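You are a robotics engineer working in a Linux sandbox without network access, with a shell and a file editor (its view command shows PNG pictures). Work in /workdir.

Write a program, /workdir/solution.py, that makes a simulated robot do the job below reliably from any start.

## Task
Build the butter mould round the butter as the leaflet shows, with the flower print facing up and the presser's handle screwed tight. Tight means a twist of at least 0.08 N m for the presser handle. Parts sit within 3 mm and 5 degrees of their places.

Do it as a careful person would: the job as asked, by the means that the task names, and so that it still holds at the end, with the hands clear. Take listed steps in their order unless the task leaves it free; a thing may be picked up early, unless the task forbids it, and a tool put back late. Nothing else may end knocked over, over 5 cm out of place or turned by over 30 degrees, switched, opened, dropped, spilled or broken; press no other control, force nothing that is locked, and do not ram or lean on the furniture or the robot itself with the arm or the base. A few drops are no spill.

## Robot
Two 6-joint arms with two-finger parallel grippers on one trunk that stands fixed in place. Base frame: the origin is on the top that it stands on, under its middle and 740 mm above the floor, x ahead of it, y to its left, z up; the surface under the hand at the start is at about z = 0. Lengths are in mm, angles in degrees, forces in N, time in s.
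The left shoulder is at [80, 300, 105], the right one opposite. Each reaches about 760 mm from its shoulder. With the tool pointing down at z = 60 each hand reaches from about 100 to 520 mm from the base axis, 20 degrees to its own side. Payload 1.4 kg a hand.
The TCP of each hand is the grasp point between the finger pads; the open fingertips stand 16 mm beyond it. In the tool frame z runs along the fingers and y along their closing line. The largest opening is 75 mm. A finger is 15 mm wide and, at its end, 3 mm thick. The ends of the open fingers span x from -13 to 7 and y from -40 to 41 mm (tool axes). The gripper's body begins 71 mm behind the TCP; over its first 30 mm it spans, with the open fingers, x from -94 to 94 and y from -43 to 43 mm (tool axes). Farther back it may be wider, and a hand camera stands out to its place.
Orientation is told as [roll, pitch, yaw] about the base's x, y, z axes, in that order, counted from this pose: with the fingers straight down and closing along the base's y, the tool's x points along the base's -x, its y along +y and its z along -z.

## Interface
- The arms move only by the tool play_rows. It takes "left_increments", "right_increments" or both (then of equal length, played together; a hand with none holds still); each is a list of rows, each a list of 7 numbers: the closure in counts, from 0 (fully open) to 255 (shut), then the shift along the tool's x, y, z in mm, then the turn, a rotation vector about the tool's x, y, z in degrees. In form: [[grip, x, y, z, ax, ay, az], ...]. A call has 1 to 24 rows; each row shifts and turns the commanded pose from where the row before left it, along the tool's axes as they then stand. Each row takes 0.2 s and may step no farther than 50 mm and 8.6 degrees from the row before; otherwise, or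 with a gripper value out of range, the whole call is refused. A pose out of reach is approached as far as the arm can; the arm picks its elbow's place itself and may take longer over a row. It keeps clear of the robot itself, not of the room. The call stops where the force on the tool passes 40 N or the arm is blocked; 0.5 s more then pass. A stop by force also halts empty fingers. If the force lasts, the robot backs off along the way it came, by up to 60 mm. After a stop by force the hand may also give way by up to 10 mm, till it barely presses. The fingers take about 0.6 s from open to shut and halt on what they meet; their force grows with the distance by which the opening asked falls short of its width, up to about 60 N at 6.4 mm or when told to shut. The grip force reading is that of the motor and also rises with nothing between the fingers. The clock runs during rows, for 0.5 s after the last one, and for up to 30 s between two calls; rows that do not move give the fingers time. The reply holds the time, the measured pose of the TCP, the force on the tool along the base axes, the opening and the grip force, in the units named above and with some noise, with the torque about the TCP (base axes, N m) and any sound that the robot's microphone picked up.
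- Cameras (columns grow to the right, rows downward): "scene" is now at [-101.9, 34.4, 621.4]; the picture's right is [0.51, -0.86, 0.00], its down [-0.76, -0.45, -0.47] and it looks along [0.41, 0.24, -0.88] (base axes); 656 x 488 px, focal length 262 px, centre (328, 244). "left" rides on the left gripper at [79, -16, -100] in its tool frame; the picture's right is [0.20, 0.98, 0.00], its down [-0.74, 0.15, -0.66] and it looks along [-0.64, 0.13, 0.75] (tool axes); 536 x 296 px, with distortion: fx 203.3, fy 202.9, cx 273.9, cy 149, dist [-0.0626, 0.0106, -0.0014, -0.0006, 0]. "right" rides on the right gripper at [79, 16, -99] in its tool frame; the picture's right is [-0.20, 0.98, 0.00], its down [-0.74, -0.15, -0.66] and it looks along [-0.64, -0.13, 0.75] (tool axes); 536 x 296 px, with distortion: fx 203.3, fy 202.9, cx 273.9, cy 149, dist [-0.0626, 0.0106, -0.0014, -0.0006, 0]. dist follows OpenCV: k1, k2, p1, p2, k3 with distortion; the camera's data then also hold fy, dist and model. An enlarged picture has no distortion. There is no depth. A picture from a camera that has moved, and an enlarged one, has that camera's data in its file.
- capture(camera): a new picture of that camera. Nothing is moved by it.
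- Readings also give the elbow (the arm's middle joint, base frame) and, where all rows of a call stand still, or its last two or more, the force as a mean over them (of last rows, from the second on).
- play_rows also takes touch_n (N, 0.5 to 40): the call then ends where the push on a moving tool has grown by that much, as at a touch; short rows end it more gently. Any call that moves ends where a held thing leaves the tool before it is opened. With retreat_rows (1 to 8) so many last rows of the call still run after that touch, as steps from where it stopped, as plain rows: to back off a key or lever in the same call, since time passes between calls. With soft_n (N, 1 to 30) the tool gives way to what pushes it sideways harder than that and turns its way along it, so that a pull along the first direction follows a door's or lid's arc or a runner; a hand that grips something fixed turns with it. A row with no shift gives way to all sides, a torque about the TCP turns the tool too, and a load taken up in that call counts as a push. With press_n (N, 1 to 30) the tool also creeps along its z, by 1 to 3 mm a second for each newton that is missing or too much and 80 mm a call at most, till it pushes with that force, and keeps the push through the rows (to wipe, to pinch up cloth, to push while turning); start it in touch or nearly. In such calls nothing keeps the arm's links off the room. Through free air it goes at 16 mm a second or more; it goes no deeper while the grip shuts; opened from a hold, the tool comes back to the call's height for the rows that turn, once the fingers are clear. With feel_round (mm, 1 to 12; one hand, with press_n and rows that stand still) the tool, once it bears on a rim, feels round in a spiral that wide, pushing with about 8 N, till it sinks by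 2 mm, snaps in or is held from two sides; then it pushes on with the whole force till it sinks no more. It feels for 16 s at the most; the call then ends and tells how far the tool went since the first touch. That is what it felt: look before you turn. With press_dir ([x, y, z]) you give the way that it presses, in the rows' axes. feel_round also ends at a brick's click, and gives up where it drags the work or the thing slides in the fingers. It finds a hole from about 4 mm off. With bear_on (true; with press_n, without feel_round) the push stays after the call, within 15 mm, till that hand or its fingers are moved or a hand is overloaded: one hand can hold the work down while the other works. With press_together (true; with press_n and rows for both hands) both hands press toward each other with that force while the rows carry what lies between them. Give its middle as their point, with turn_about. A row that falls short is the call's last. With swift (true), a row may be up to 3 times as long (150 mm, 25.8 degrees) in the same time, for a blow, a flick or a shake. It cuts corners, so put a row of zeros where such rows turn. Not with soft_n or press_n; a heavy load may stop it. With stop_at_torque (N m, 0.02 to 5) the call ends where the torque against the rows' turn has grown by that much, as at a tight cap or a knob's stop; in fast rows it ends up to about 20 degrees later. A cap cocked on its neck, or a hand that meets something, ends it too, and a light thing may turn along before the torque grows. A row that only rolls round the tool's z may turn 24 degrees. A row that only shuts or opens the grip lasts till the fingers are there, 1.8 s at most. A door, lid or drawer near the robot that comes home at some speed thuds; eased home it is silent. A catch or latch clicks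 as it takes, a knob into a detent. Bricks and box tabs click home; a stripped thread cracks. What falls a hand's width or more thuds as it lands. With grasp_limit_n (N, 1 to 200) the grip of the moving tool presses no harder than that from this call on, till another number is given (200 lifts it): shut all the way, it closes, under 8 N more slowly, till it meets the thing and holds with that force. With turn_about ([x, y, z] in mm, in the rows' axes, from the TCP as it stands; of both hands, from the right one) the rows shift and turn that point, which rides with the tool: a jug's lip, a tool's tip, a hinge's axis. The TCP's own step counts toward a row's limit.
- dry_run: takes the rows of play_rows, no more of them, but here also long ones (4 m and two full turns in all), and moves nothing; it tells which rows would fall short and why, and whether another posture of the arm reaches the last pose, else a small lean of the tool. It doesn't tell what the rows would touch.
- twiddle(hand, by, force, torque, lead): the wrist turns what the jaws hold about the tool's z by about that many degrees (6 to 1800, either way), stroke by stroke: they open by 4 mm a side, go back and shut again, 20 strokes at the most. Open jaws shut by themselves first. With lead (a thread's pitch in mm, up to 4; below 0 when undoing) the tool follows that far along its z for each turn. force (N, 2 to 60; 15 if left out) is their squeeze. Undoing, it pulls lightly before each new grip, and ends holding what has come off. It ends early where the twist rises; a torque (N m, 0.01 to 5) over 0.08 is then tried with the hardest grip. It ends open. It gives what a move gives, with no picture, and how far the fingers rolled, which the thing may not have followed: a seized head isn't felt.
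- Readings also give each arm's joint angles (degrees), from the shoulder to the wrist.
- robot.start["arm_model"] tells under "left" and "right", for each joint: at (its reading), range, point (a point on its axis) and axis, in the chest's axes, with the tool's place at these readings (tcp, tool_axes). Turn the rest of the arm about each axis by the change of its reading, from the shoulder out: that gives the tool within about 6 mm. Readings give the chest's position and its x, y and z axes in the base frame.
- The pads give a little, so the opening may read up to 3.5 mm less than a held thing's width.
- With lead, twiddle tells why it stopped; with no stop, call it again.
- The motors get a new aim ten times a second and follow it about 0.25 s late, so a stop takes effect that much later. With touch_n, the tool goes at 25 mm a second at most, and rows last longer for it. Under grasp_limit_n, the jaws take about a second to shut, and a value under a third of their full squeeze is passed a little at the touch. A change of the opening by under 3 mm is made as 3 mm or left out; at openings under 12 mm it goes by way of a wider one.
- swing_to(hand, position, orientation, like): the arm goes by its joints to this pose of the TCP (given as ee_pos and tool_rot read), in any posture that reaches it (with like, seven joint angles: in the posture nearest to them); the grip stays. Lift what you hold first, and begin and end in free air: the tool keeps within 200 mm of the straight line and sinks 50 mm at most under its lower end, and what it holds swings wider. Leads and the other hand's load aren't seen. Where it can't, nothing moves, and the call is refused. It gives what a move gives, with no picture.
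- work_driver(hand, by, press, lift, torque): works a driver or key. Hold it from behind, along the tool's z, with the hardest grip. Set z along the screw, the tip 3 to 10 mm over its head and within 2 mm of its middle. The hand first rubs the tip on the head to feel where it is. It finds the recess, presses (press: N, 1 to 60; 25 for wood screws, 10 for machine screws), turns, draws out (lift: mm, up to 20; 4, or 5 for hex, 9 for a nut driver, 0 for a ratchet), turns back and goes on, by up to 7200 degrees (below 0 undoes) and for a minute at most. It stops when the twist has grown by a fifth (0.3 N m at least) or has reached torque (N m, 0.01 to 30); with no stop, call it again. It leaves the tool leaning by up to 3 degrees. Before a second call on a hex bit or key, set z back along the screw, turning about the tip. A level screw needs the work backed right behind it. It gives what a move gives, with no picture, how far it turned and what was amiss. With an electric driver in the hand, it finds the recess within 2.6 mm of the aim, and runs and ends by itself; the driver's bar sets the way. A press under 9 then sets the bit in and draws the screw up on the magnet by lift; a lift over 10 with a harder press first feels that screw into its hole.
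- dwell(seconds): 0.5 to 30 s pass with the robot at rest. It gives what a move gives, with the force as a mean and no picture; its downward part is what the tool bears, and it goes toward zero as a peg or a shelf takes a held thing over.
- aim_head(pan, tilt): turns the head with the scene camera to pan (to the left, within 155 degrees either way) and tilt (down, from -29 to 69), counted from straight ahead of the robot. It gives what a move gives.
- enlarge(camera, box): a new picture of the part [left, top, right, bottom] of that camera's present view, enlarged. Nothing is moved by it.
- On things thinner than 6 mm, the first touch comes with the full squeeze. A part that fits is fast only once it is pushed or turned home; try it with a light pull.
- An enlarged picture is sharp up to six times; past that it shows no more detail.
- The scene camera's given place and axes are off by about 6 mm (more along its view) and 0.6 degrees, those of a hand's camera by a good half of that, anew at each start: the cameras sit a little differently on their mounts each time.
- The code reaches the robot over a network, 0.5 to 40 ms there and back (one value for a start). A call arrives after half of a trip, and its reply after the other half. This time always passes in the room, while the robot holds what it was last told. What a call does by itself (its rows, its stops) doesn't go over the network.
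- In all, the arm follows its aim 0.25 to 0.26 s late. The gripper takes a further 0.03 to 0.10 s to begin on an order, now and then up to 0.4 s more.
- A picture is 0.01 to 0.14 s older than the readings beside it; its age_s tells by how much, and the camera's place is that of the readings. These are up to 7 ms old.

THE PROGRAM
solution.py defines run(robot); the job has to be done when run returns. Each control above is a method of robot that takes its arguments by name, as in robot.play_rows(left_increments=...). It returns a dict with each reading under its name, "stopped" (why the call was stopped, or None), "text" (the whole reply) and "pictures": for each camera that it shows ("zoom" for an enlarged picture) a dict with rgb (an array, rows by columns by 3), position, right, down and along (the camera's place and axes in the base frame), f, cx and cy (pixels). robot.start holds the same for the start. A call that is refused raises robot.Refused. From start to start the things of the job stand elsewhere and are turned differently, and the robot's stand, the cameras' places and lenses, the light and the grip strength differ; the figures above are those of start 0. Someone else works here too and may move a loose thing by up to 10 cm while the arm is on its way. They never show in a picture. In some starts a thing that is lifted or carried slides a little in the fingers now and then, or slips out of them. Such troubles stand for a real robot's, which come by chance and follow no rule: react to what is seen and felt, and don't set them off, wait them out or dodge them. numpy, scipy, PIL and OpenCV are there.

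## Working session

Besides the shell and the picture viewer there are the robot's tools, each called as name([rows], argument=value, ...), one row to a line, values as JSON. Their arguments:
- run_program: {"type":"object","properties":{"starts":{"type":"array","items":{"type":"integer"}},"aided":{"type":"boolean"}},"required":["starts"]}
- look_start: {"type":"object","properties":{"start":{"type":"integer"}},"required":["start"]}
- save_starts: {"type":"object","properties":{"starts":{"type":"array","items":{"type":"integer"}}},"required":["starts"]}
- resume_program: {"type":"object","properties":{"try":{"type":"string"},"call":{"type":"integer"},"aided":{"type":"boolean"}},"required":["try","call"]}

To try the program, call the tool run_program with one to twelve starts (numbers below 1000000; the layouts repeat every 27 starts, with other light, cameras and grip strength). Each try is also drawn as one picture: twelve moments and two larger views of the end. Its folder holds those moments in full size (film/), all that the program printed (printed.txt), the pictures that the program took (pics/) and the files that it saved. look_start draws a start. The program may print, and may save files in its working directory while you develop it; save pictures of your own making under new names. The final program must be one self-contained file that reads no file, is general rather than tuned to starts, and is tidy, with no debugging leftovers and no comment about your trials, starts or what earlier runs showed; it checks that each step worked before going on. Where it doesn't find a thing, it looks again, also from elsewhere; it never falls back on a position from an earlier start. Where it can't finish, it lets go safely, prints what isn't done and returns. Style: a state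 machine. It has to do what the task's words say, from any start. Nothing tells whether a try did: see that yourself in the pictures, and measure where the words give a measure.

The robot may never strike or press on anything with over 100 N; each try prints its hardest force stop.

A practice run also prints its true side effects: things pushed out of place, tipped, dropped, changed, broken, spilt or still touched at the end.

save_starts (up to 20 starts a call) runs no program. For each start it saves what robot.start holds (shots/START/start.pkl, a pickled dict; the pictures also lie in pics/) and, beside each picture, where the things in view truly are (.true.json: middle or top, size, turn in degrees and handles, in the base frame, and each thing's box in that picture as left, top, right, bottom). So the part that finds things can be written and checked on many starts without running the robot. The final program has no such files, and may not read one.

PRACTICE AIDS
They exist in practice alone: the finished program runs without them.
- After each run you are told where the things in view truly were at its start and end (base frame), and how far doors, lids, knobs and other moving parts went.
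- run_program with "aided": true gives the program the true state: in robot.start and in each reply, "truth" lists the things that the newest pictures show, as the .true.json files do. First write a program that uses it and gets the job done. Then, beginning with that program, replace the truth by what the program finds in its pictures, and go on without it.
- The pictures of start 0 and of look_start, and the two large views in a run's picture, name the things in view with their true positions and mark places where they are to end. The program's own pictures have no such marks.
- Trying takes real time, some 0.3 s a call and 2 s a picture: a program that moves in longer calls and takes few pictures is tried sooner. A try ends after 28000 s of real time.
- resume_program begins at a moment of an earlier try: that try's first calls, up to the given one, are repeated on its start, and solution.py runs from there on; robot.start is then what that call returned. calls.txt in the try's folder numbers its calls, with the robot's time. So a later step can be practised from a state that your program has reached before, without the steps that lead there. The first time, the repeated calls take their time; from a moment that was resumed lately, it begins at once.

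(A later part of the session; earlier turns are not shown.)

```bash
cd /workdir && cat src/job.py
```

```text
# ---------------------------------------------------------------- the job

PARK = {"left": np.array([135.0, 55, 35, 28, 0, 0]), "right": np.array([-135.0, 55, 35, 28, 0, 0])}
OTHER = {"left": "right", "right": "left"}
HANDLE_SQUEEZE = 18.0
TIGHT = 0.11
PATIENCE = 12


class Job:
    """The state machine: each state is a method that returns the next state, or raises a Setback."""

    def __init__(self, robot):
        self.robot = robot
        self.arms = {side: Arm(robot, side) for side in MOUNT}
        self.world = World(self.arms, robot.start)
        self.eyes = Eyes(robot, self.world)
        self.filled, self.lost, self.trued, self.failed, self.twists = {}, {}, set(), [], []
        self.leg = self.source = self.intent = self.trouble = self.gates = None
        self.setbacks = self.progress = self.nudges = 0

    def run(self, state):
        while state:
            mark(self, state)
            try:
                state = state()
            except (Setback, self.robot.Refused) as trouble:
                trace("SETBACK", trouble)
                self.setbacks, self.trouble = self.setbacks + 1, trouble
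                state = self.recover if self.setbacks < PATIENCE else self.give_up

    # ---- helpers

    @property
    def arm(self):
        return self.arms[self.leg.side]

    @property
    def kind(self):
        return kind_of(self.leg.name)

    def carrying(self):
        return self.leg is not None and self.leg.name in self.world.children(self.leg.side)

    def gripping(self):
        narrowest, width = 0.7 * self.leg.grip.width, self.leg.grip.width
        return narrowest < self.arm.reading("opening") < width + 2.5 and self.arm.reading("finger_force") > 1

    def balls(self, side):
        held = [np.c_[apply(self.world.value[n], skin(kind_of(n))[:, :3]), skin(kind_of(n))[:, 3]]
                for n in self.world.children(side) if kind_of(n) in BULK]
        return np.concatenate([hand_balls(side, self.arms[side].reading("opening")), *held])

    def travel(self, side, q, speed=1.0):
        arm = self.arms[side]
        path = find_path(self.world, side, arm.q, q, self.balls(side))
        trace("travel", side, q, "none" if path is None else len(path))
        if path is None:
            raise Setback(f"the {side} arm has no clear way")
        arm.swing(path, speed)

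    def rise(self, height):
        side = self.leg.side
        self.arm.follow([above(self.world, side, self.world.pose(side), h) for h in np.linspace(3, height, 5)], 0.3)

    def parked(self, side):
        return np.abs(self.arms[side].q - PARK[side]).max() < 5

    def park(self, side):
        if not self.parked(side):
            self.travel(side, PARK[side])

    def allowed(self, side, qs):
        """Shun a posture that has failed twice, and ask the robot about those that come close to its own body."""
        if sum(s == side and np.abs(q - qs[0]).max() < 3 for s, q in self.failed) > 1:
            return False
        T = self.world.tool_at(side, qs[0])
        toward = min((np.r_[at[:2] - T[:2, 3], 0] for at in (*MOUNT.values(), np.zeros(3))), key=np.linalg.norm)
        if np.linalg.norm(toward) > 270 and qs[0][2] < 125 or not self.parked(OTHER[side]):
            return True
        qs = np.r_[[above(self.world, side, T, height) for height in (85, 55)], qs[::-1]]
        closer = shift(*max(8 - 4 * self.setbacks, 0) * toward / np.linalg.norm(toward))
        good = self.arms[side].reaches(inverse(side, closer @ forward(side, qs)))
        trace(" allowed", side, qs[-1], good)
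        return good

    def seat(self, goal):
        """A part's place, going by how the mould really stands."""
        world, T = self.world, PLACES[goal]
        if kind_of(goal) in ("end", "yoke", "presser"):
            a, b = (apply(world.value[self.filled[side]] @ inv(PLACES[side]), [T[0, 3], PLACES[side][1, 3], 93])
                    for side in ("side A", "side B"))
            skew = np.degrees((b[0] - a[0]) / 64) if goal != "presser" else 0
            T = flat(*((a + b) / 2)[:2], skew) @ shift(-T[0, 3]) @ T
        if goal == "handle":
            return world.pose("presser") @ shift(z=BULK["presser"][2])
        return world.pose("base") @ T

    def target(self):
        return self.seat(self.leg.goal) @ self.leg.place if self.leg.goal else self.leg.place

    def misplacement(self):
        """Shift and turn of the part from its target, in the target's axes."""
        return untwist(inv(self.target()) @ self.world.pose(self.leg.name))

    def pick_posture(self, height):
        leg = self.leg
        return entering(self.world, leg.side, SKEW_OUT.get(self.kind), self.source @ leg.spin, leg.grip.T, height)[0]

    def place_posture(self, height, offset=np.eye(4)):
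        leg, skew = self.leg, SKEW_IN.get(self.kind) if self.leg.goal else None
        return entering(self.world, leg.side, skew, self.target() @ offset, inv(self.world.value[leg.name]), height)[0]

    def floor(self):
        """The height over its place at which a part is let go, so that the fingers touch nothing below."""
        leg = self.leg
        tips = apply(inv(self.world.value[leg.name]), hand_balls(leg.side, leg.grip.width)[:TIPS, :3])
        deeper = BULK[self.kind][2] - leg.grip.depth - tips[:, 2].min()
        return np.clip(leg.grip.drop + deeper * (leg.grip.drop > 1 or self.kind == "end"), 0, max(GATES[self.kind][-1] - 3, 0))

    def watch(self):
        """Look at the carried part and the mould together, as a whole and close up."""
        leg, eyes, world = self.leg, self.eyes, self.world
        if not self.gripping():
            raise Setback(f"the {leg.name} has left the fingers")
        views = eyes.views(leg.side, leg.name)
        if leg.goal:
            eyes.note_mould(views)
        eyes.note_held(views, leg.name)
        show(self, views, "watch")
        trace("watch", self.misplacement(), "in hand", untwist(world.value[leg.name] @ leg.spin @ leg.grip.T))

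    def close(self):
        """Grip firmly; the butter is held by an opening just under its width, which squeezes it with a few newtons."""
        arm, width = self.arm, self.leg.grip.width
        if self.kind != "butter":
            return arm.shut(HANDLE_SQUEEZE if self.kind == "handle" else 200)
        for opening in width - np.array([1.9, 2.5, 3.1]):
            arm.open(width + 3)
            arm.open(opening, 4)
            trace("butter", opening, arm.reading("opening"), arm.reading("finger_force"))
            if arm.reading("finger_force") > 2:
                break

    def astray(self, goal, name):
        """How far a part is from a place, as a share of what the job allows; a side board has to be upright for the yokes."""
        kind, middle = kind_of(name), shift(z=BULK[kind_of(name)][2] / 2)
        T = inv(PLACES[goal] @ middle) @ self.world.value[name] @ middle
        off = min((untwist(T @ turn("z", spin)) for spin in SPINS.get(kind, [0, 180])), key=np.linalg.norm)
        trace("  off", name, off) if np.linalg.norm(off) < 20 else 0
        return max(np.linalg.norm(off[:3]) / 3, np.linalg.norm(off[3:]) / (3 if kind == "side" else 5))

    def take_stock(self):
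        """Which places are filled, going by where the parts were last seen; what is shut in by later parts has to stay."""
        world = self.world
        filled = {goal: name for goal, name in self.filled.items() if name in world.value and shut_in(world, name)}
        for goal in PLACES:
            leeway = (0.6 if goal == "butter" and goal not in self.filled else 1) + 0.1 * self.setbacks
            for name in world.children("base"):
                if kind_of(name) == kind_of(goal) and self.astray(goal, name) < leeway:
                    filled[goal] = name
        self.filled = filled

    def lose(self):
        self.lost[self.leg.name] = self.eyes.middle(self.leg.name)
        self.world.forget(self.leg.name)

    # ---- states: getting ready

    def wake(self):
        """Raise each hand, find its camera's true place by its fingers, and swing the arm out of the head's view."""
        for side, arm in self.arms.items():
            raised = np.array([-np.sign(MOUNT[side][1]) * 10, -5, 85, 20, 0, 0])
            arm.swing([arm.q - [0, 35, 0, 0, 0, 0], raised])
            for opening in (75, 25):
                arm.open(opening)
                view = self.eyes.snap(side)
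                self.eyes.note(view, side, tries=2, least=0.3)
                show(self, view, "fingers")
            trace("lens", side, untwist(inv(self.eyes.mount[side]) @ self.world.value[side + " camera"]))
            arm.swing([np.r_[PARK[side][0], raised[1:]], PARK[side]])
        return self.survey

    def survey(self):
        for side in MOUNT:
            self.park(side)
        self.eyes.survey()
        for name, place in self.lost.items():
            if name not in self.world.value:
                seats = [self.seat(goal) for goal in PLACES if kind_of(goal) == kind_of(name) and goal not in self.filled]
                self.eyes.seek(name, place, seats)
        self.take_stock()
        return self.choose

    def choose(self):
        """Plan the next move for the first step of the leaflet that is not done."""
        world = self.world
        wanting = [goal for goal in PLACES if goal not in self.filled]
        if not wanting:
            return self.finish
        kind = kind_of(wanting[0])
        names = [n for n in world.things() if kind_of(n) == kind and n not in self.filled.values()]
        names = [n for n in names if world.parent[n] == "base"] or names
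        if not names or "base" not in world.value:
            raise Setback(f"no {'base' if names else kind} is in sight")
        goals = {goal: self.seat(goal) for goal in wanting if kind_of(goal) == kind}
        held = None
        if self.carrying():
            names, held = [self.leg.name], self.leg.grip._replace(T=inv(world.value[self.leg.name]))
        leg = choose_leg(world, names, goals, self.leg and self.leg.side, self.eyes.bare, self.allowed, held)
        if leg is None:
            self.failed.clear()
            raise Setback(f"the {kind} is out of reach")
        self.leg = leg._replace(place=inv(goals[leg.goal]) @ leg.place) if leg.goal else leg
        trace("LEG", leg.name, leg.side, leg.goal, "lean", np.degrees(np.arctan2(-leg.grip.T[2, 0], -leg.grip.T[2, 2])), leg.grip.T[:3, 3], leg.cost, leg.place[:3, 3])
        if held:
            return self.carry
        if not self.parked(OTHER[leg.side]):
            self.park(OTHER[leg.side])
            return self.choose
        return self.approach if leg.side in self.trued else self.true_up

    def true_up(self):
        """Before an arm's first work, look over the table with its camera to learn how far its readings are off."""
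        side, world = self.leg.side, self.world
        self.trued.add(side)
        offsets = [world.pose(n)[:2, 3] - MOUNT[side][:2] for n in ("base", "rack", self.leg.name) if n in world.value]
        for x, y in sorted(offsets, key=lambda offset: np.linalg.norm(offset) > 550):
            self.travel(side, np.array([np.clip(np.degrees(np.arctan2(y, x)), -60, 60), -15, 105, 80, 0, 0]))
            view = self.eyes.snap(side)
            good = self.eyes.true_up(view)
            show(self, view, "true up")
            if good:
                break
        return self.choose

    # ---- states: moving a part

    def approach(self):
        """Bring the hand over the part and find it with the hand's camera."""
        leg, world = self.leg, self.world
        self.source = world.pose(leg.name)
        self.intent = self.pick_posture(0)
        self.arm.open(min(leg.grip.width + 18, 75))
        self.travel(leg.side, above(world, leg.side, self.source @ leg.spin @ leg.grip.T, leg.grip.depth + 70))
        view = self.eyes.snap(leg.side)
        found = self.eyes.take_in(view, leg.name)
        show(self, view, "approach")
        if not found:
            world.forget(leg.name)
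            raise Setback(f"the {leg.name} is gone")
        moved = untwist(inv(self.source) @ world.pose(leg.name))
        if np.abs(moved).max() > 15:
            raise Setback(f"the {leg.name} has been moved")
        return self.grasp

    def grasp(self):
        """Look again from close by, come down round the part, grip it and lift it clear."""
        leg, world, arm, kind = self.leg, self.world, self.arm, self.kind
        self.source = world.pose(leg.name)
        self.travel(leg.side, self.pick_posture(leg.grip.depth + 12), 0.7)
        seen = False
        for span in (None, 80):
            view = self.eyes.snap(leg.side, span and apply(self.source @ leg.spin, leg.grip.T[:3, 3]), span)
            seen |= self.eyes.note(view, leg.name, 1)
            show(self, view, "grasp")
        if not seen:
            raise Setback(f"the {leg.name} is not under the hand")
        if leg.goal and kind == "side" and np.abs(self.misplacement()[:3]).max() < 3:
            return self.straighten
        self.source = world.pose(leg.name)
        arm.follow([self.pick_posture(h) for h in np.linspace(leg.grip.depth + 6, 3, 4)], 0.3)
        arm.follow([self.pick_posture(0.7)], 0.1)
        off = untwist(inv(world.pose(leg.side)) @ self.source @ leg.spin @ leg.grip.T)
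        self.close()
        trace("grasp", off, arm.reading("opening"), arm.reading("finger_force"))
        if not self.gripping():
            arm.open(leg.grip.width + 18)
            raise Setback(f"the fingers missed the {leg.name}")
        lift, on_stud = max(entry_of(world, leg.name) + CLEAR, 20), world.parent[leg.name] == "presser"
        nominal = inv(leg.spin @ leg.grip.T)
        doubt = [1.5, 0.5, 1.5, 4, 4, 4] if kind == "handle" else [1.2, 0.3, 1.2, 0.6, 1.5, 0.6]
        world.put(leg.name, twist(off * [1, 0, 1, 0, 1, 0]) @ nominal, spread(doubt, inv(nominal)), leg.side)
        if on_stud:
            return self.screw
        arm.follow([self.pick_posture(h) for h in np.linspace(2, lift, 4)], 0.25)
        return self.carry

    def straighten(self):
        """A side board that leans in its slot is drawn upright by closing the fingers lightly round where it belongs."""
        leg, world, arm = self.leg, self.world, self.arm
        self.source = self.target()
        arm.open(50)
        arm.follow([self.pick_posture(h) for h in np.linspace(leg.grip.depth + 10, 4, 5)], 0.2)
        arm.open(0, 12, 4)
        world.put(leg.name, inv(world.pose(leg.side)) @ self.source, seated("side"), leg.side)
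        return self.release

    def carry(self):
        leg, world, kind = self.leg, self.world, self.kind
        self.gates = list(GATES[kind]) if leg.goal else [0]
        self.intent = self.place_posture(leg.grip.drop if leg.goal else 0)
        aside = shift(y=20) if leg.goal and kind == "side" else np.eye(4)
        tool = self.target() @ aside @ inv(world.value[leg.name])
        self.travel(leg.side, above(world, leg.side, tool, self.gates[0] + 35), 0.7)
        if not self.gripping():
            raise Setback(f"the {leg.name} has left the fingers")
        view, expected = self.eyes.snap(leg.side), self.target()
        if leg.goal and not self.eyes.take_in(view, "base"):
            raise Setback("the base is not under the hand")
        show(self, view, "carry")
        if np.abs(untwist(inv(expected) @ self.target())).max() > 15:
            raise Setback("the base has been moved")
        return self.line_up if leg.goal else self.set_down

    def set_down(self):
        arm = self.arm
        arm.follow([self.place_posture(12)], 0.4)
        self.watch()
        arm.follow([self.place_posture(h) for h in (6, 2)], 0.15)
        arm.follow([self.place_posture(-2)], 0.08, free=False)
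        trace("down", self.misplacement())
        return self.release

    def line_up(self):
        """Come down to just over the next gate, by sight."""
        arm, gate = self.arm, self.gates[0]
        if self.misplacement()[2] > gate + 25:
            arm.follow([self.place_posture(gate + 14, shift(y=5 if self.kind == "side" else 0))], 0.4)
        self.watch()
        for height in (7, 3, 3, 3, 3):
            for _ in range(3):
                arm.follow([self.place_posture(gate + height)], 0.1, free=gate == GATES[self.kind][0])
                trace("  fk ", self.misplacement(), arm.aim - arm.q)
                if np.hypot(*self.misplacement()[:2]) < 0.2 * height:
                    break
            self.watch()
            if height == 3 and np.hypot(*self.misplacement()[:2]) < 0.9:
                break
        return self.release if self.kind == "butter" else self.push

    def push(self):
        """Press the part lightly through the gate, feeling round if it bears on the rim."""
        leg, arm, gate = self.leg, self.arm, self.gates[0]
        depth, through = max(gate - 7, self.floor() - 2), max(gate - 2.5, self.floor() + 1.5)
        bias = np.zeros(2)
        for size in (0, 1.0, 2.0, 3.0):
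            if size:
                phases = np.arange(21) * np.pi / 3
                heights = gate + np.interp(phases, [2, 10], [2.5, -3.5])
                arm.play(arm.leading([self.place_posture(h, shift(*bias + size * np.sin([a / 3, a]))) for h, a in zip(heights, phases)]))
            arm.follow([self.place_posture(h, shift(*bias)) for h in np.linspace(gate + (-3.5 if size else 1), depth, 3)], 0.06, free=False)
            trace("pushed", size, self.misplacement(), arm.reading("force"))
            if self.misplacement()[2] > through:
                bias = np.clip(bias - 0.7 * self.misplacement()[:2], -2, 2)
                self.watch()
            if self.misplacement()[2] <= through:
                break
        else:
            raise Setback(f"the {leg.name} does not go in")
        self.gates.pop(0)
        if self.kind == "handle":
            self.twists = []
            return self.screw
        floor = self.gates[0] + 10 if self.gates else self.floor()
        if depth > floor:
            arm.follow([self.place_posture(h) for h in np.linspace(depth, floor, 6)], 0.2, free=False)
        if self.gates:
            return self.line_up
        self.watch()
        return self.release

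    def release(self):
        leg, world, arm, kind = self.leg, self.world, self.arm, self.kind
        hold, T = inv(world.value[leg.name]), world.pose(leg.name)
        if kind != "butter":
            arm.relax()
            trace("  relaxed", untwist(inv(T) @ world.pose(leg.name))[:3])
            arm.shut(8)
        arm.open(leg.grip.width + 3.5, force=8)
        trace("  opened", untwist(inv(T) @ world.pose(leg.name))[:3], arm.reading("opening"))
        arm.open(leg.grip.width + (7 if leg.grip.width < 20 and leg.goal else 14))
        if leg.goal:
            x, y, _, _, _, yaw = self.misplacement() * (kind == "butter")
            world.put(leg.name, inv(world.pose("base")) @ self.target() @ flat(x, y, yaw), seated(kind), "base")
        else:
            self.eyes.stand(leg.name, shift(*(T - leg.place)[:2, 3]) @ leg.place, (3, 3, 3))
        skew = SKEW_IN.get(kind) if leg.goal else None
        arm.follow([entering(world, leg.side, skew, T, hold, h)[0] for h in np.linspace(2, leg.grip.depth + 10, 4)], 0.25)
        return self.check

    def check(self):
        """See from two heights that the part sits where it belongs, and that those before it still do."""
        leg, world, eyes, seen = self.leg, self.world, self.eyes, set()
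        for height in (0, 55):
            if height:
                self.rise(height)
            views = eyes.views(leg.side, leg.name, 90 + height)
            if leg.goal:
                seen |= eyes.note_mould(views, leg.name)
            elif eyes.weigh(views, leg.name, 1) > 0.4:
                seen.add(leg.name)
            show(self, views, "check")
        trace("CHECK", leg.name, leg.name in seen, self.misplacement())
        if leg.name not in seen:
            self.lose()
            raise Setback(f"the {leg.name} is not where it was put")
        self.take_stock()
        if leg.goal and leg.goal not in self.filled:
            raise Setback(f"the {leg.name} does not sit right")
        if len(self.filled) > self.progress:
            self.progress, self.setbacks, self.failed = len(self.filled), 0, []
        return self.choose

    # ---- states: the handle

    def tight(self):
        """Whether the last two steps of turning met clearly more twist than those before."""
        return len(self.twists) > 1 and min(self.twists[-2:]) > min(np.median(self.twists), 0.09) + TIGHT

    def screw(self):
        """Turn the handle clockwise round the mould's middle, step by step, as far as the wrist goes or till it is tight."""
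        world, arm, side = self.world, self.arm, self.leg.side
        height, axis = self.misplacement()[2], apply(world.pose("base"), PLACES["handle"][:3, 3])
        tool = pose(self.target()[:3, :3], axis + (height + (-2.5 if height > 8 else 0.5)) * UP) @ inv(world.value["handle"])
        for _ in range(2):
            arm.follow([world.joints_for(side, tool)], 0.1, free=False)
        for angle in range(10, max(screw_sweep(world, side, tool, axis, -2), 20) + 1, 10):
            arm.play(arm.leading(world.joints_for(side, about(axis, [5 - angle, -angle]) @ tool)), slipping=True)
            self.twists.append(arm.reading("torque")[2])
            if self.tight():
                break
        trace("stroke", height, angle, np.int_(100 * np.array(self.twists[-angle // 10:])), arm.reading("force"), arm.reading("finger_force"), (world.pose("handle")[:3, 3] - axis))
        arm.relax()
        arm.open(52)
        world.put("handle", shift(z=BULK["presser"][2] + height), spread([0.3, 0.3, 1.5, 1, 1, 0]), "presser")
        world.put("presser", PLACES["presser"], spread([1.5, 1.2, 0.2, 0.3, 0.3, 1.5]), "base")
        return self.regrip

    def regrip(self):
        """Swing the open fingers back round the handle, see how it sits, and grip it anew unless it is tight and central."""
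        world, eyes, arm, side = self.world, self.eyes, self.arm, self.leg.side
        spins, grips = turn("z", np.arange(0, 360, 10.0)), [grip for grip in GRIPS["handle"] if grip.T[2, 2] < -0.7]
        stud, axis = self.seat("handle"), self.seat("handle")[:3, 3]
        tools = stud @ shift(z=self.misplacement()[2]) @ spins[:, None] @ np.array([grip.T for grip in grips])
        k, g = np.unravel_index((screw_sweep(world, side, tools, axis) - 250 * tools[..., 2, 2]).argmax(), tools.shape[:2])
        now = world.pose(side)
        back = wrap(yaw_of(tools[k, g]) - yaw_of(now) - 90) + 90
        path = [about(axis, back * t) @ blend(now, about(axis, -back) @ tools[k, g], t) for t in np.linspace(0.1, 1, 10)]
        arm.follow(world.joints_for(side, np.array(path)), 0.8)
        views = eyes.views(side, "handle", 90)
        eyes.note_mould(views, "presser")
        seen = eyes.weigh(views, "handle", 1) > 0.35
        show(self, views, "regrip")
        if not seen:
            self.lose()
            raise Setback("the handle has come off the stud")
        self.leg = self.leg._replace(grip=grips[g], spin=np.eye(4), place=spins[k])
        height, aside = self.misplacement()[2], np.hypot(*world.value["presser"][:2, 3])
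        trace("regrip", height, "lean", np.degrees(np.arccos(-grips[g].T[2, 2])), back, self.tight(), untwist(world.value["presser"]))
        if self.tight() and height < 2.5:
            self.nudges += 1
            if aside < 1.6 + 0.3 * self.nudges:
                self.filled["handle"] = "handle"
                self.rise(45)
                return self.choose
        elif self.tight() or len(self.twists) > 250:
            self.twists = []
            raise Setback("the handle does not screw down")
        arm.follow([world.joints_for(side, self.target() @ shift(z=height) @ grips[g].T)], 0.1)
        off = untwist(inv(world.pose(side)) @ self.target() @ shift(z=height) @ grips[g].T)
        self.close()
        world.put("handle", twist(off * [1, 0, 1, 0, 1, 0]) @ inv(grips[g].T), spread([0.5] * 6), side)
        return self.screw

    # ---- states: after a setback, and the end

    def recover(self):
        """Get the hand clear, take stock of what it holds, and doubt what has been seen."""
        leg, world = self.leg, self.world
        if leg is None:
            return self.survey
        if self.intent is not None:
            self.failed.append((leg.side, self.intent))
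            self.intent = None
        if self.carrying() and not self.gripping():
            self.lose()
        if not self.carrying() and self.arm.reading("opening") > 4 and self.arm.reading("finger_force") > 1:
            self.arm.open(self.arm.reading("opening") + 8, 3, 8)
        world.loosen(leg.side, spread(2 * SLACK))
        if world.pose(leg.side)[2, 3] < 230 and not self.parked(leg.side):
            self.rise(50)
        return self.choose if self.carrying() else self.survey

    def finish(self):
        for side in MOUNT:
            self.park(side)
        print("The mould is built and its handle is tight.")

    def give_up(self):
        print(f"Not done: {', '.join(goal for goal in PLACES if goal not in self.filled)} ({self.trouble}).")


def run(robot):
    job = Job(robot)
    job.run(job.wake)
```

```bash
cd /workdir && cat src/eyes.py
```

```text
# ---------------------------------------------------------------- looking

LOOSE = ["leaflet", "crock", "bowl", "base", "rack", "butter", "saucer", "plate", "presser", "yoke 1", "yoke 2", "handle"]
SCENERY = {"leaflet": 0.3, "crock": 0.3, "bowl": 0.25, "saucer": 0.6}


def seated(kind):
    """The play that a part has in its place."""
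    return spread([0.8, 0.6, 0.2, 1.2 if BULK[kind][1] < 10 else 0.2, 0.2, 0.7])


def shut_in(world, name):
    """Whether later parts hold this one in its place."""
    kinds = [kind_of(n) for n in world.things() if world.parent[n] in ("base", "presser")]
    later, count = {"plate": ("butter", 1), "butter": ("side", 2), "side": ("yoke", 2), "end": ("presser", 1),
                    "yoke": ("presser", 1)}.get(kind_of(name), ("handle", 1))
    return kinds.count(later) >= count


def credible(sighting, least):
    return sighting.support > least and sighting.amount > 8 and sighting.surprise < 30


class Eyes:
    """Takes pictures and brings the world up to date with them."""

    def __init__(self, robot, world):
        self.robot, self.world = robot, world
        self.lens = {camera: View(picture) for camera, picture in robot.start["pictures"].items()}
        self.mount = {side: world.value[side + " camera"] for side in world.arms}
        self.table = None

    def snap(self, camera, at=None, span=None):
        """A picture; given a place, one enlarged to show about that many mm round it."""
        if at is None:
            reply = self.robot.capture(camera=camera)
        else:
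            lens = self.lens[camera]
            lens.T = self.world.pose(camera + " camera")
            depth = max((at - lens.T[:3, 3]) @ lens.T[:3, 2], 50.0)
            half = lens.size / 2 * np.clip(span * lens.f / depth / lens.size[1], 1 / 6, 0.9)
            middle = np.clip(lens.project(at), half, lens.size - half)
            reply = self.robot.enlarge(camera=camera, box=np.r_[middle - half, middle + half].round().tolist())
        view = View(reply["pictures"][camera if at is None else "zoom"])
        if camera == "scene":
            self.world.value["head"] = view.T
        else:
            self.world.arms[camera].q = inverse(camera, view.T @ inv(self.mount[camera]))
        view.camera = camera + " camera"
        view.T = self.world.pose(view.camera)
        return view

    def middle(self, name):
        return apply(self.world.pose(name), [0, 0, BULK[kind_of(name)][2] / 2])

    def note(self, view, name, tries=0, whole=False, least=0.45):
        """Believe a thing's fit if it is good and about where it was expected."""
        s = self.world.sight(view, name, tries, self.world.children(name) if whole else ())
        trace(" note", view.camera[0], name, s.support, s.weakest, int(s.amount), s.surprise, s.move, credible(s, least))
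        if credible(s, least):
            self.world.believe(s)
        return credible(s, least)

    def weigh(self, views, name, tries):
        """Fit a part to these pictures in turn, and tell how well the outcome agrees with all of them."""
        for view in views:
            self.note(view, name, tries, least=0.35)
        sightings = [self.world.sight(view, name, 0) for view in views]
        weights = np.array([min(s.amount, 40) for s in sightings])
        return (weights @ [(s.support + s.weakest) / 2 for s in sightings] + 0.38 * 10) / (weights.sum() + 10)

    def recheck(self, views, name, guesses):
        """Fit a part where it is thought to be, unless another guess (pose, covariance, handicap) fits clearly better."""
        world = self.world
        before = world.saved()
        outcomes = [(self.weigh(views, name, 0), world.saved())]
        for (T, cov, handicap), order in itertools.product(guesses, (views, views[::-1])):
            if max(outcome[0] for outcome in outcomes) + handicap < 0.7:
                world.restore(before)
                world.put(name, T, cov, world.parent[name])
                outcomes.append((self.weigh(order, name, 4) - handicap, world.saved()))
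        best = max(outcomes, key=lambda outcome: outcome[0])
        world.restore((best if best[0] > 0.35 else outcomes[0])[1])
        trace(" MISHAP" if np.abs(untwist(inv(before[0][name]) @ world.value[name])).max() > 2.5 else " no mishap", name, np.array([o[0] for o in outcomes]), untwist(inv(before[0][name]) @ world.value[name]))
        return best[0] > 0.35

    def note_held(self, views, name):
        world, T = self.world, self.world.value[name]
        world.loosen(name, spread([0.3, 0, 0.3, 0, 0.3, 0], inv(T)))
        return self.recheck(views, name, [(T, spread([3, 0.3, 3, 0.5, 4, 0.5], inv(T)), 0.12)])

    def note_mould(self, views, latest=None):
        """Fit the base and the parts on it, of which the latest and the side boards may be askew; returns those that were seen."""
        world = self.world
        world.loosen("base", spread([0.2, 0.2, 0, 0, 0, 0.1]))
        if not sum(self.note(view, "base", 1, least=0.4) for view in views):
            raise Setback("the base has been moved")
        seen = set()
        for name in world.children("base"):
            kind, T = kind_of(name), world.value[name]
            guesses = [(nearest_place(kind, T), seated(kind), 0.06)]
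            if name == latest or kind == "side" and not shut_in(world, name):
                guesses.append((T, spread([1, 1, 3, 6, 1.5, 0.5] if kind == "side" else [2, 2, 4, 3, 3, 3]), 0.15))
            elif kind in ("plate", "butter"):
                self.note(views[0], name)
                continue
            world.loosen(name, spread([0.1, 0.1, 0, 0.3, 0, 0]))
            if self.recheck(views, name, guesses):
                seen.add(name)
        return seen

    def views(self, side, name, span=75):
        """Pictures of a part from a hand, as a whole and close up, and from the head."""
        return [self.snap(side), self.snap(side, self.middle(name), span), self.snap("scene", self.middle(name), 210)]

    def in_view(self, view):
        """The things on the table that a hand's camera faces, the largest first."""
        world = self.world
        return [n for n in LOOSE if n in world.value and world.parent[n] is None and n not in SCENERY and self.faces(view, n)]

    def true_up(self, view):
        """Learn how far an arm's readings are off from all things in view together, so that no moved one misleads."""
        world, names = self.world, self.in_view(view)
        if names:
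            s = world.sight(view, names[0], 4, names[1:] + [child for n in names for child in world.children(n)])
            trace("true_up", names, s.support, int(s.amount), s.surprise, s.move)
            if s.support > 0.3 and s.amount > 40:
                world.believe(s._replace(after=s.after + 0.02 * s.before))
                return sum(self.note(view, n, 1, True) for n in names) > 0
        return False

    def take_in(self, view, wanted):
        """Fit what stands in a hand's view; look round for the wanted thing if it is not where it was."""
        world = self.world
        wanted = world.parent[wanted] or wanted
        for name in self.in_view(view):
            if name != wanted:
                self.note(view, name, 3, True)
        if self.note(view, wanted, 3, True) or world.children(wanted) and self.note(view, wanted, 3):
            return True
        T = world.pose(wanted)
        self.stand(wanted, T, (14, 14, 8))
        return self.note(view, wanted, 4, True, 0.55) or self.search(view, wanted, [levelled(kind_of(wanted), T)], T[:3, 3], 150)

    def faces(self, view, name):
        offset = apply(inv(view.T), self.middle(name))
        return 50 < offset[2] < 500 and view.covers(view.project(self.middle(name)), 15)

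    def bare(self, points):
        """Whether the head saw nothing but table at these points."""
        return lookup(self.table.maps["table"], self.table.project(points)[None]).mean() > 0.93

    def on_table(self, points):
        columns, rows = np.clip(self.table.project(points * [1, 1, 0]), 0, self.table.size - 1).astype(int).T
        return self.table.maps["top"][rows, columns] > 0.5

    def stand(self, name, T, doubt=(8, 8, 7)):
        """Suppose a thing at rest on the table."""
        kind, (x, y, yaw) = kind_of(name), doubt
        height, lean = {"handle": (0.7, 2.0), "butter": (2.0, 0.3)}.get(kind, (0.2, 0.1))
        middle = apply(T, [0, 0, BULK[kind][2] / 2])
        self.world.put(name, T, spread([x, y, height, lean, lean, yaw], inv(T) @ shift(*middle)))

    def holed(self, view, name):
        """Whether a plate shows the dark pin holes of the print plate."""
        world, eye, ratios = self.world, view.T[:3, 3], [1.0]
        for x in (-42, 42):
            points = apply(world.pose(name), np.c_[np.r_[circle(x, 0, 2, 8), circle(x, 0, 9, 8)], np.full(16, BULK[name][2])])
            if np.median(world.surroundings(view, [name]).cast(eye, points - eye)[0]) > 0.99:
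                hole, rim = np.median(lookup(view.colour, view.project(points).reshape(2, 8, 2))[..., 0], 1)
                ratios.append(hole / max(rim, 1))
        return min(ratios) < 0.68

    def identify(self, view, name, T, rest):
        """Put a thing at a place that its colour suggests, and tell how well its edges bear that out."""
        kind, world = kind_of(name), self.world
        stubby = np.ptp(apply(rest, corners(kind))[:, :2], axis=0).max() < 80
        trials, doubt = [], (5, 5, 15) if stubby else (8, 8, 7)
        for yaw in range(0, 360, 45 if stubby else 180 if kind in ("rack", "side", "yoke") else 360):
            self.stand(name, T @ turn("z", yaw) @ rest, doubt)
            trials.append((world.sight(view, name, 1 if stubby else 3, world.children(name)), yaw))
        s, yaw = max(trials, key=lambda trial: trial[0].support * np.sqrt(trial[0].amount))
        self.stand(name, T @ turn("z", yaw) @ rest, doubt)
        size = np.sum(BULK[kind]) * view.f / np.linalg.norm(self.middle(name) - view.T[:3, 3])
        world.believe(s)
        view.T = world.pose(view.camera)
        good = s.amount > 0.15 * size and s.surprise < 40
        if kind in ("plate", "presser"):
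            good &= self.holed(view, name) == (kind == "plate")
        trace("identify", name, T[:2, 3], s.support, s.weakest, s.amount / size, s.surprise, good)
        return s.support * good

    def search(self, view, name, rests, around=np.zeros(3), reach=np.inf):
        """Find a thing that rests on the table in one of these ways, in this view and within reach of a place."""
        kind, world = kind_of(name), self.world
        leaving = [name, *world.children(name)]
        hidden = cover(view, [apply(world.pose(n), corners(kind_of(n))) for n in world.things()
                              if n not in leaving and (kind_of(n), kind) != ("saucer", "butter")] + world.limb_corners())

        def possible(places):
            return (np.linalg.norm((places - around)[:, :2], axis=1) < reach) & (self.on_table(places) | (kind in SCENERY))

        if not hasattr(view, "maps"):
            view.maps = colour_maps(view)
        spots = [(*found, rest) for rest in rests for found in spot(kind, outline(kind, rest), view, hidden, 6, possible)]
        before = world.saved()
        outcomes = [(0.45, before)]
        for score, T, rest in sorted(spots, key=lambda found: -found[0]):
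            if score < SCENERY.get(kind, 0.25) or outcomes[-1][0] > 0.7:
                break
            if kind in SCENERY:
                self.stand(name, T)
                return True
            world.restore(before)
            close = self.snap("scene", T[:3, 3] + 20 * UP, 2.2 * BULK[kind][0] + 90) if view.camera == "scene camera" else view
            outcomes.append((self.identify(close, name, T, rest), world.saved()))
        best = max(outcomes, key=lambda outcome: outcome[0])
        world.restore(best[1])
        return best is not outcomes[0]

    def review(self, wide):
        """Forget what the head no longer sees where it was; base and rack are looked for with all that they hold."""
        world = self.world
        for name in sorted(world.things(), key=lambda n: world.parent[n] is not None):
            if name not in SCENERY and world.parent[name] in (None, "rack"):
                world.loosen(name, spread([1, 1, 0, 0, 0, 0], inv(world.pose(name))))
                s = world.sight(self.snap("scene", self.middle(name), 2.2 * BULK[kind_of(name)][0] + 90), name, 2)
                trace("review", name, s.support, int(s.amount), s.surprise, s.move)
                if credible(s, 0.4):
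                    world.believe(s)
                elif world.children(name):
                    self.search(wide, name, [USUAL_REST.get(name, np.eye(4))])
                elif s.amount > 15:
                    world.forget(name)

    def survey(self):
        """Look over the table with the head: is all still where it was, and where is what is not known yet?"""
        world = self.world
        view = self.snap("scene")
        view.maps = colour_maps(view)
        if self.table is None:
            view.maps["top"] = table_top(view, cover(view, world.limb_corners()))
            self.table = view
        self.review(view)
        for name in LOOSE:
            if name in world.value:
                continue
            if name == "rack":
                for board in sorted(IN_RACK.keys() - world.value.keys()):
                    world.put(board, IN_RACK[board], spread([2, 0.6, 0.2, 1, 0.1, 0.3]), "rack")
            if not self.search(view, name, [USUAL_REST.get(kind_of(name), np.eye(4))]):
                world.forget(name)

    def seek(self, name, place, seats):
        """Find a part that has fallen near this place, maybe into one of these seats."""
        world, parent = self.world, "presser" if name == "handle" else "base"
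        view = self.snap("scene", np.r_[place[:2], 30], 380)
        trace("SEEK", name, place)
        for T in seats:
            world.put(name, inv(world.pose(parent)) @ T, seated(kind_of(name)), parent)
            if self.weigh([self.snap("scene", self.middle(name), 210)], name, 1) > 0.5:
                return
        world.forget(name)
```

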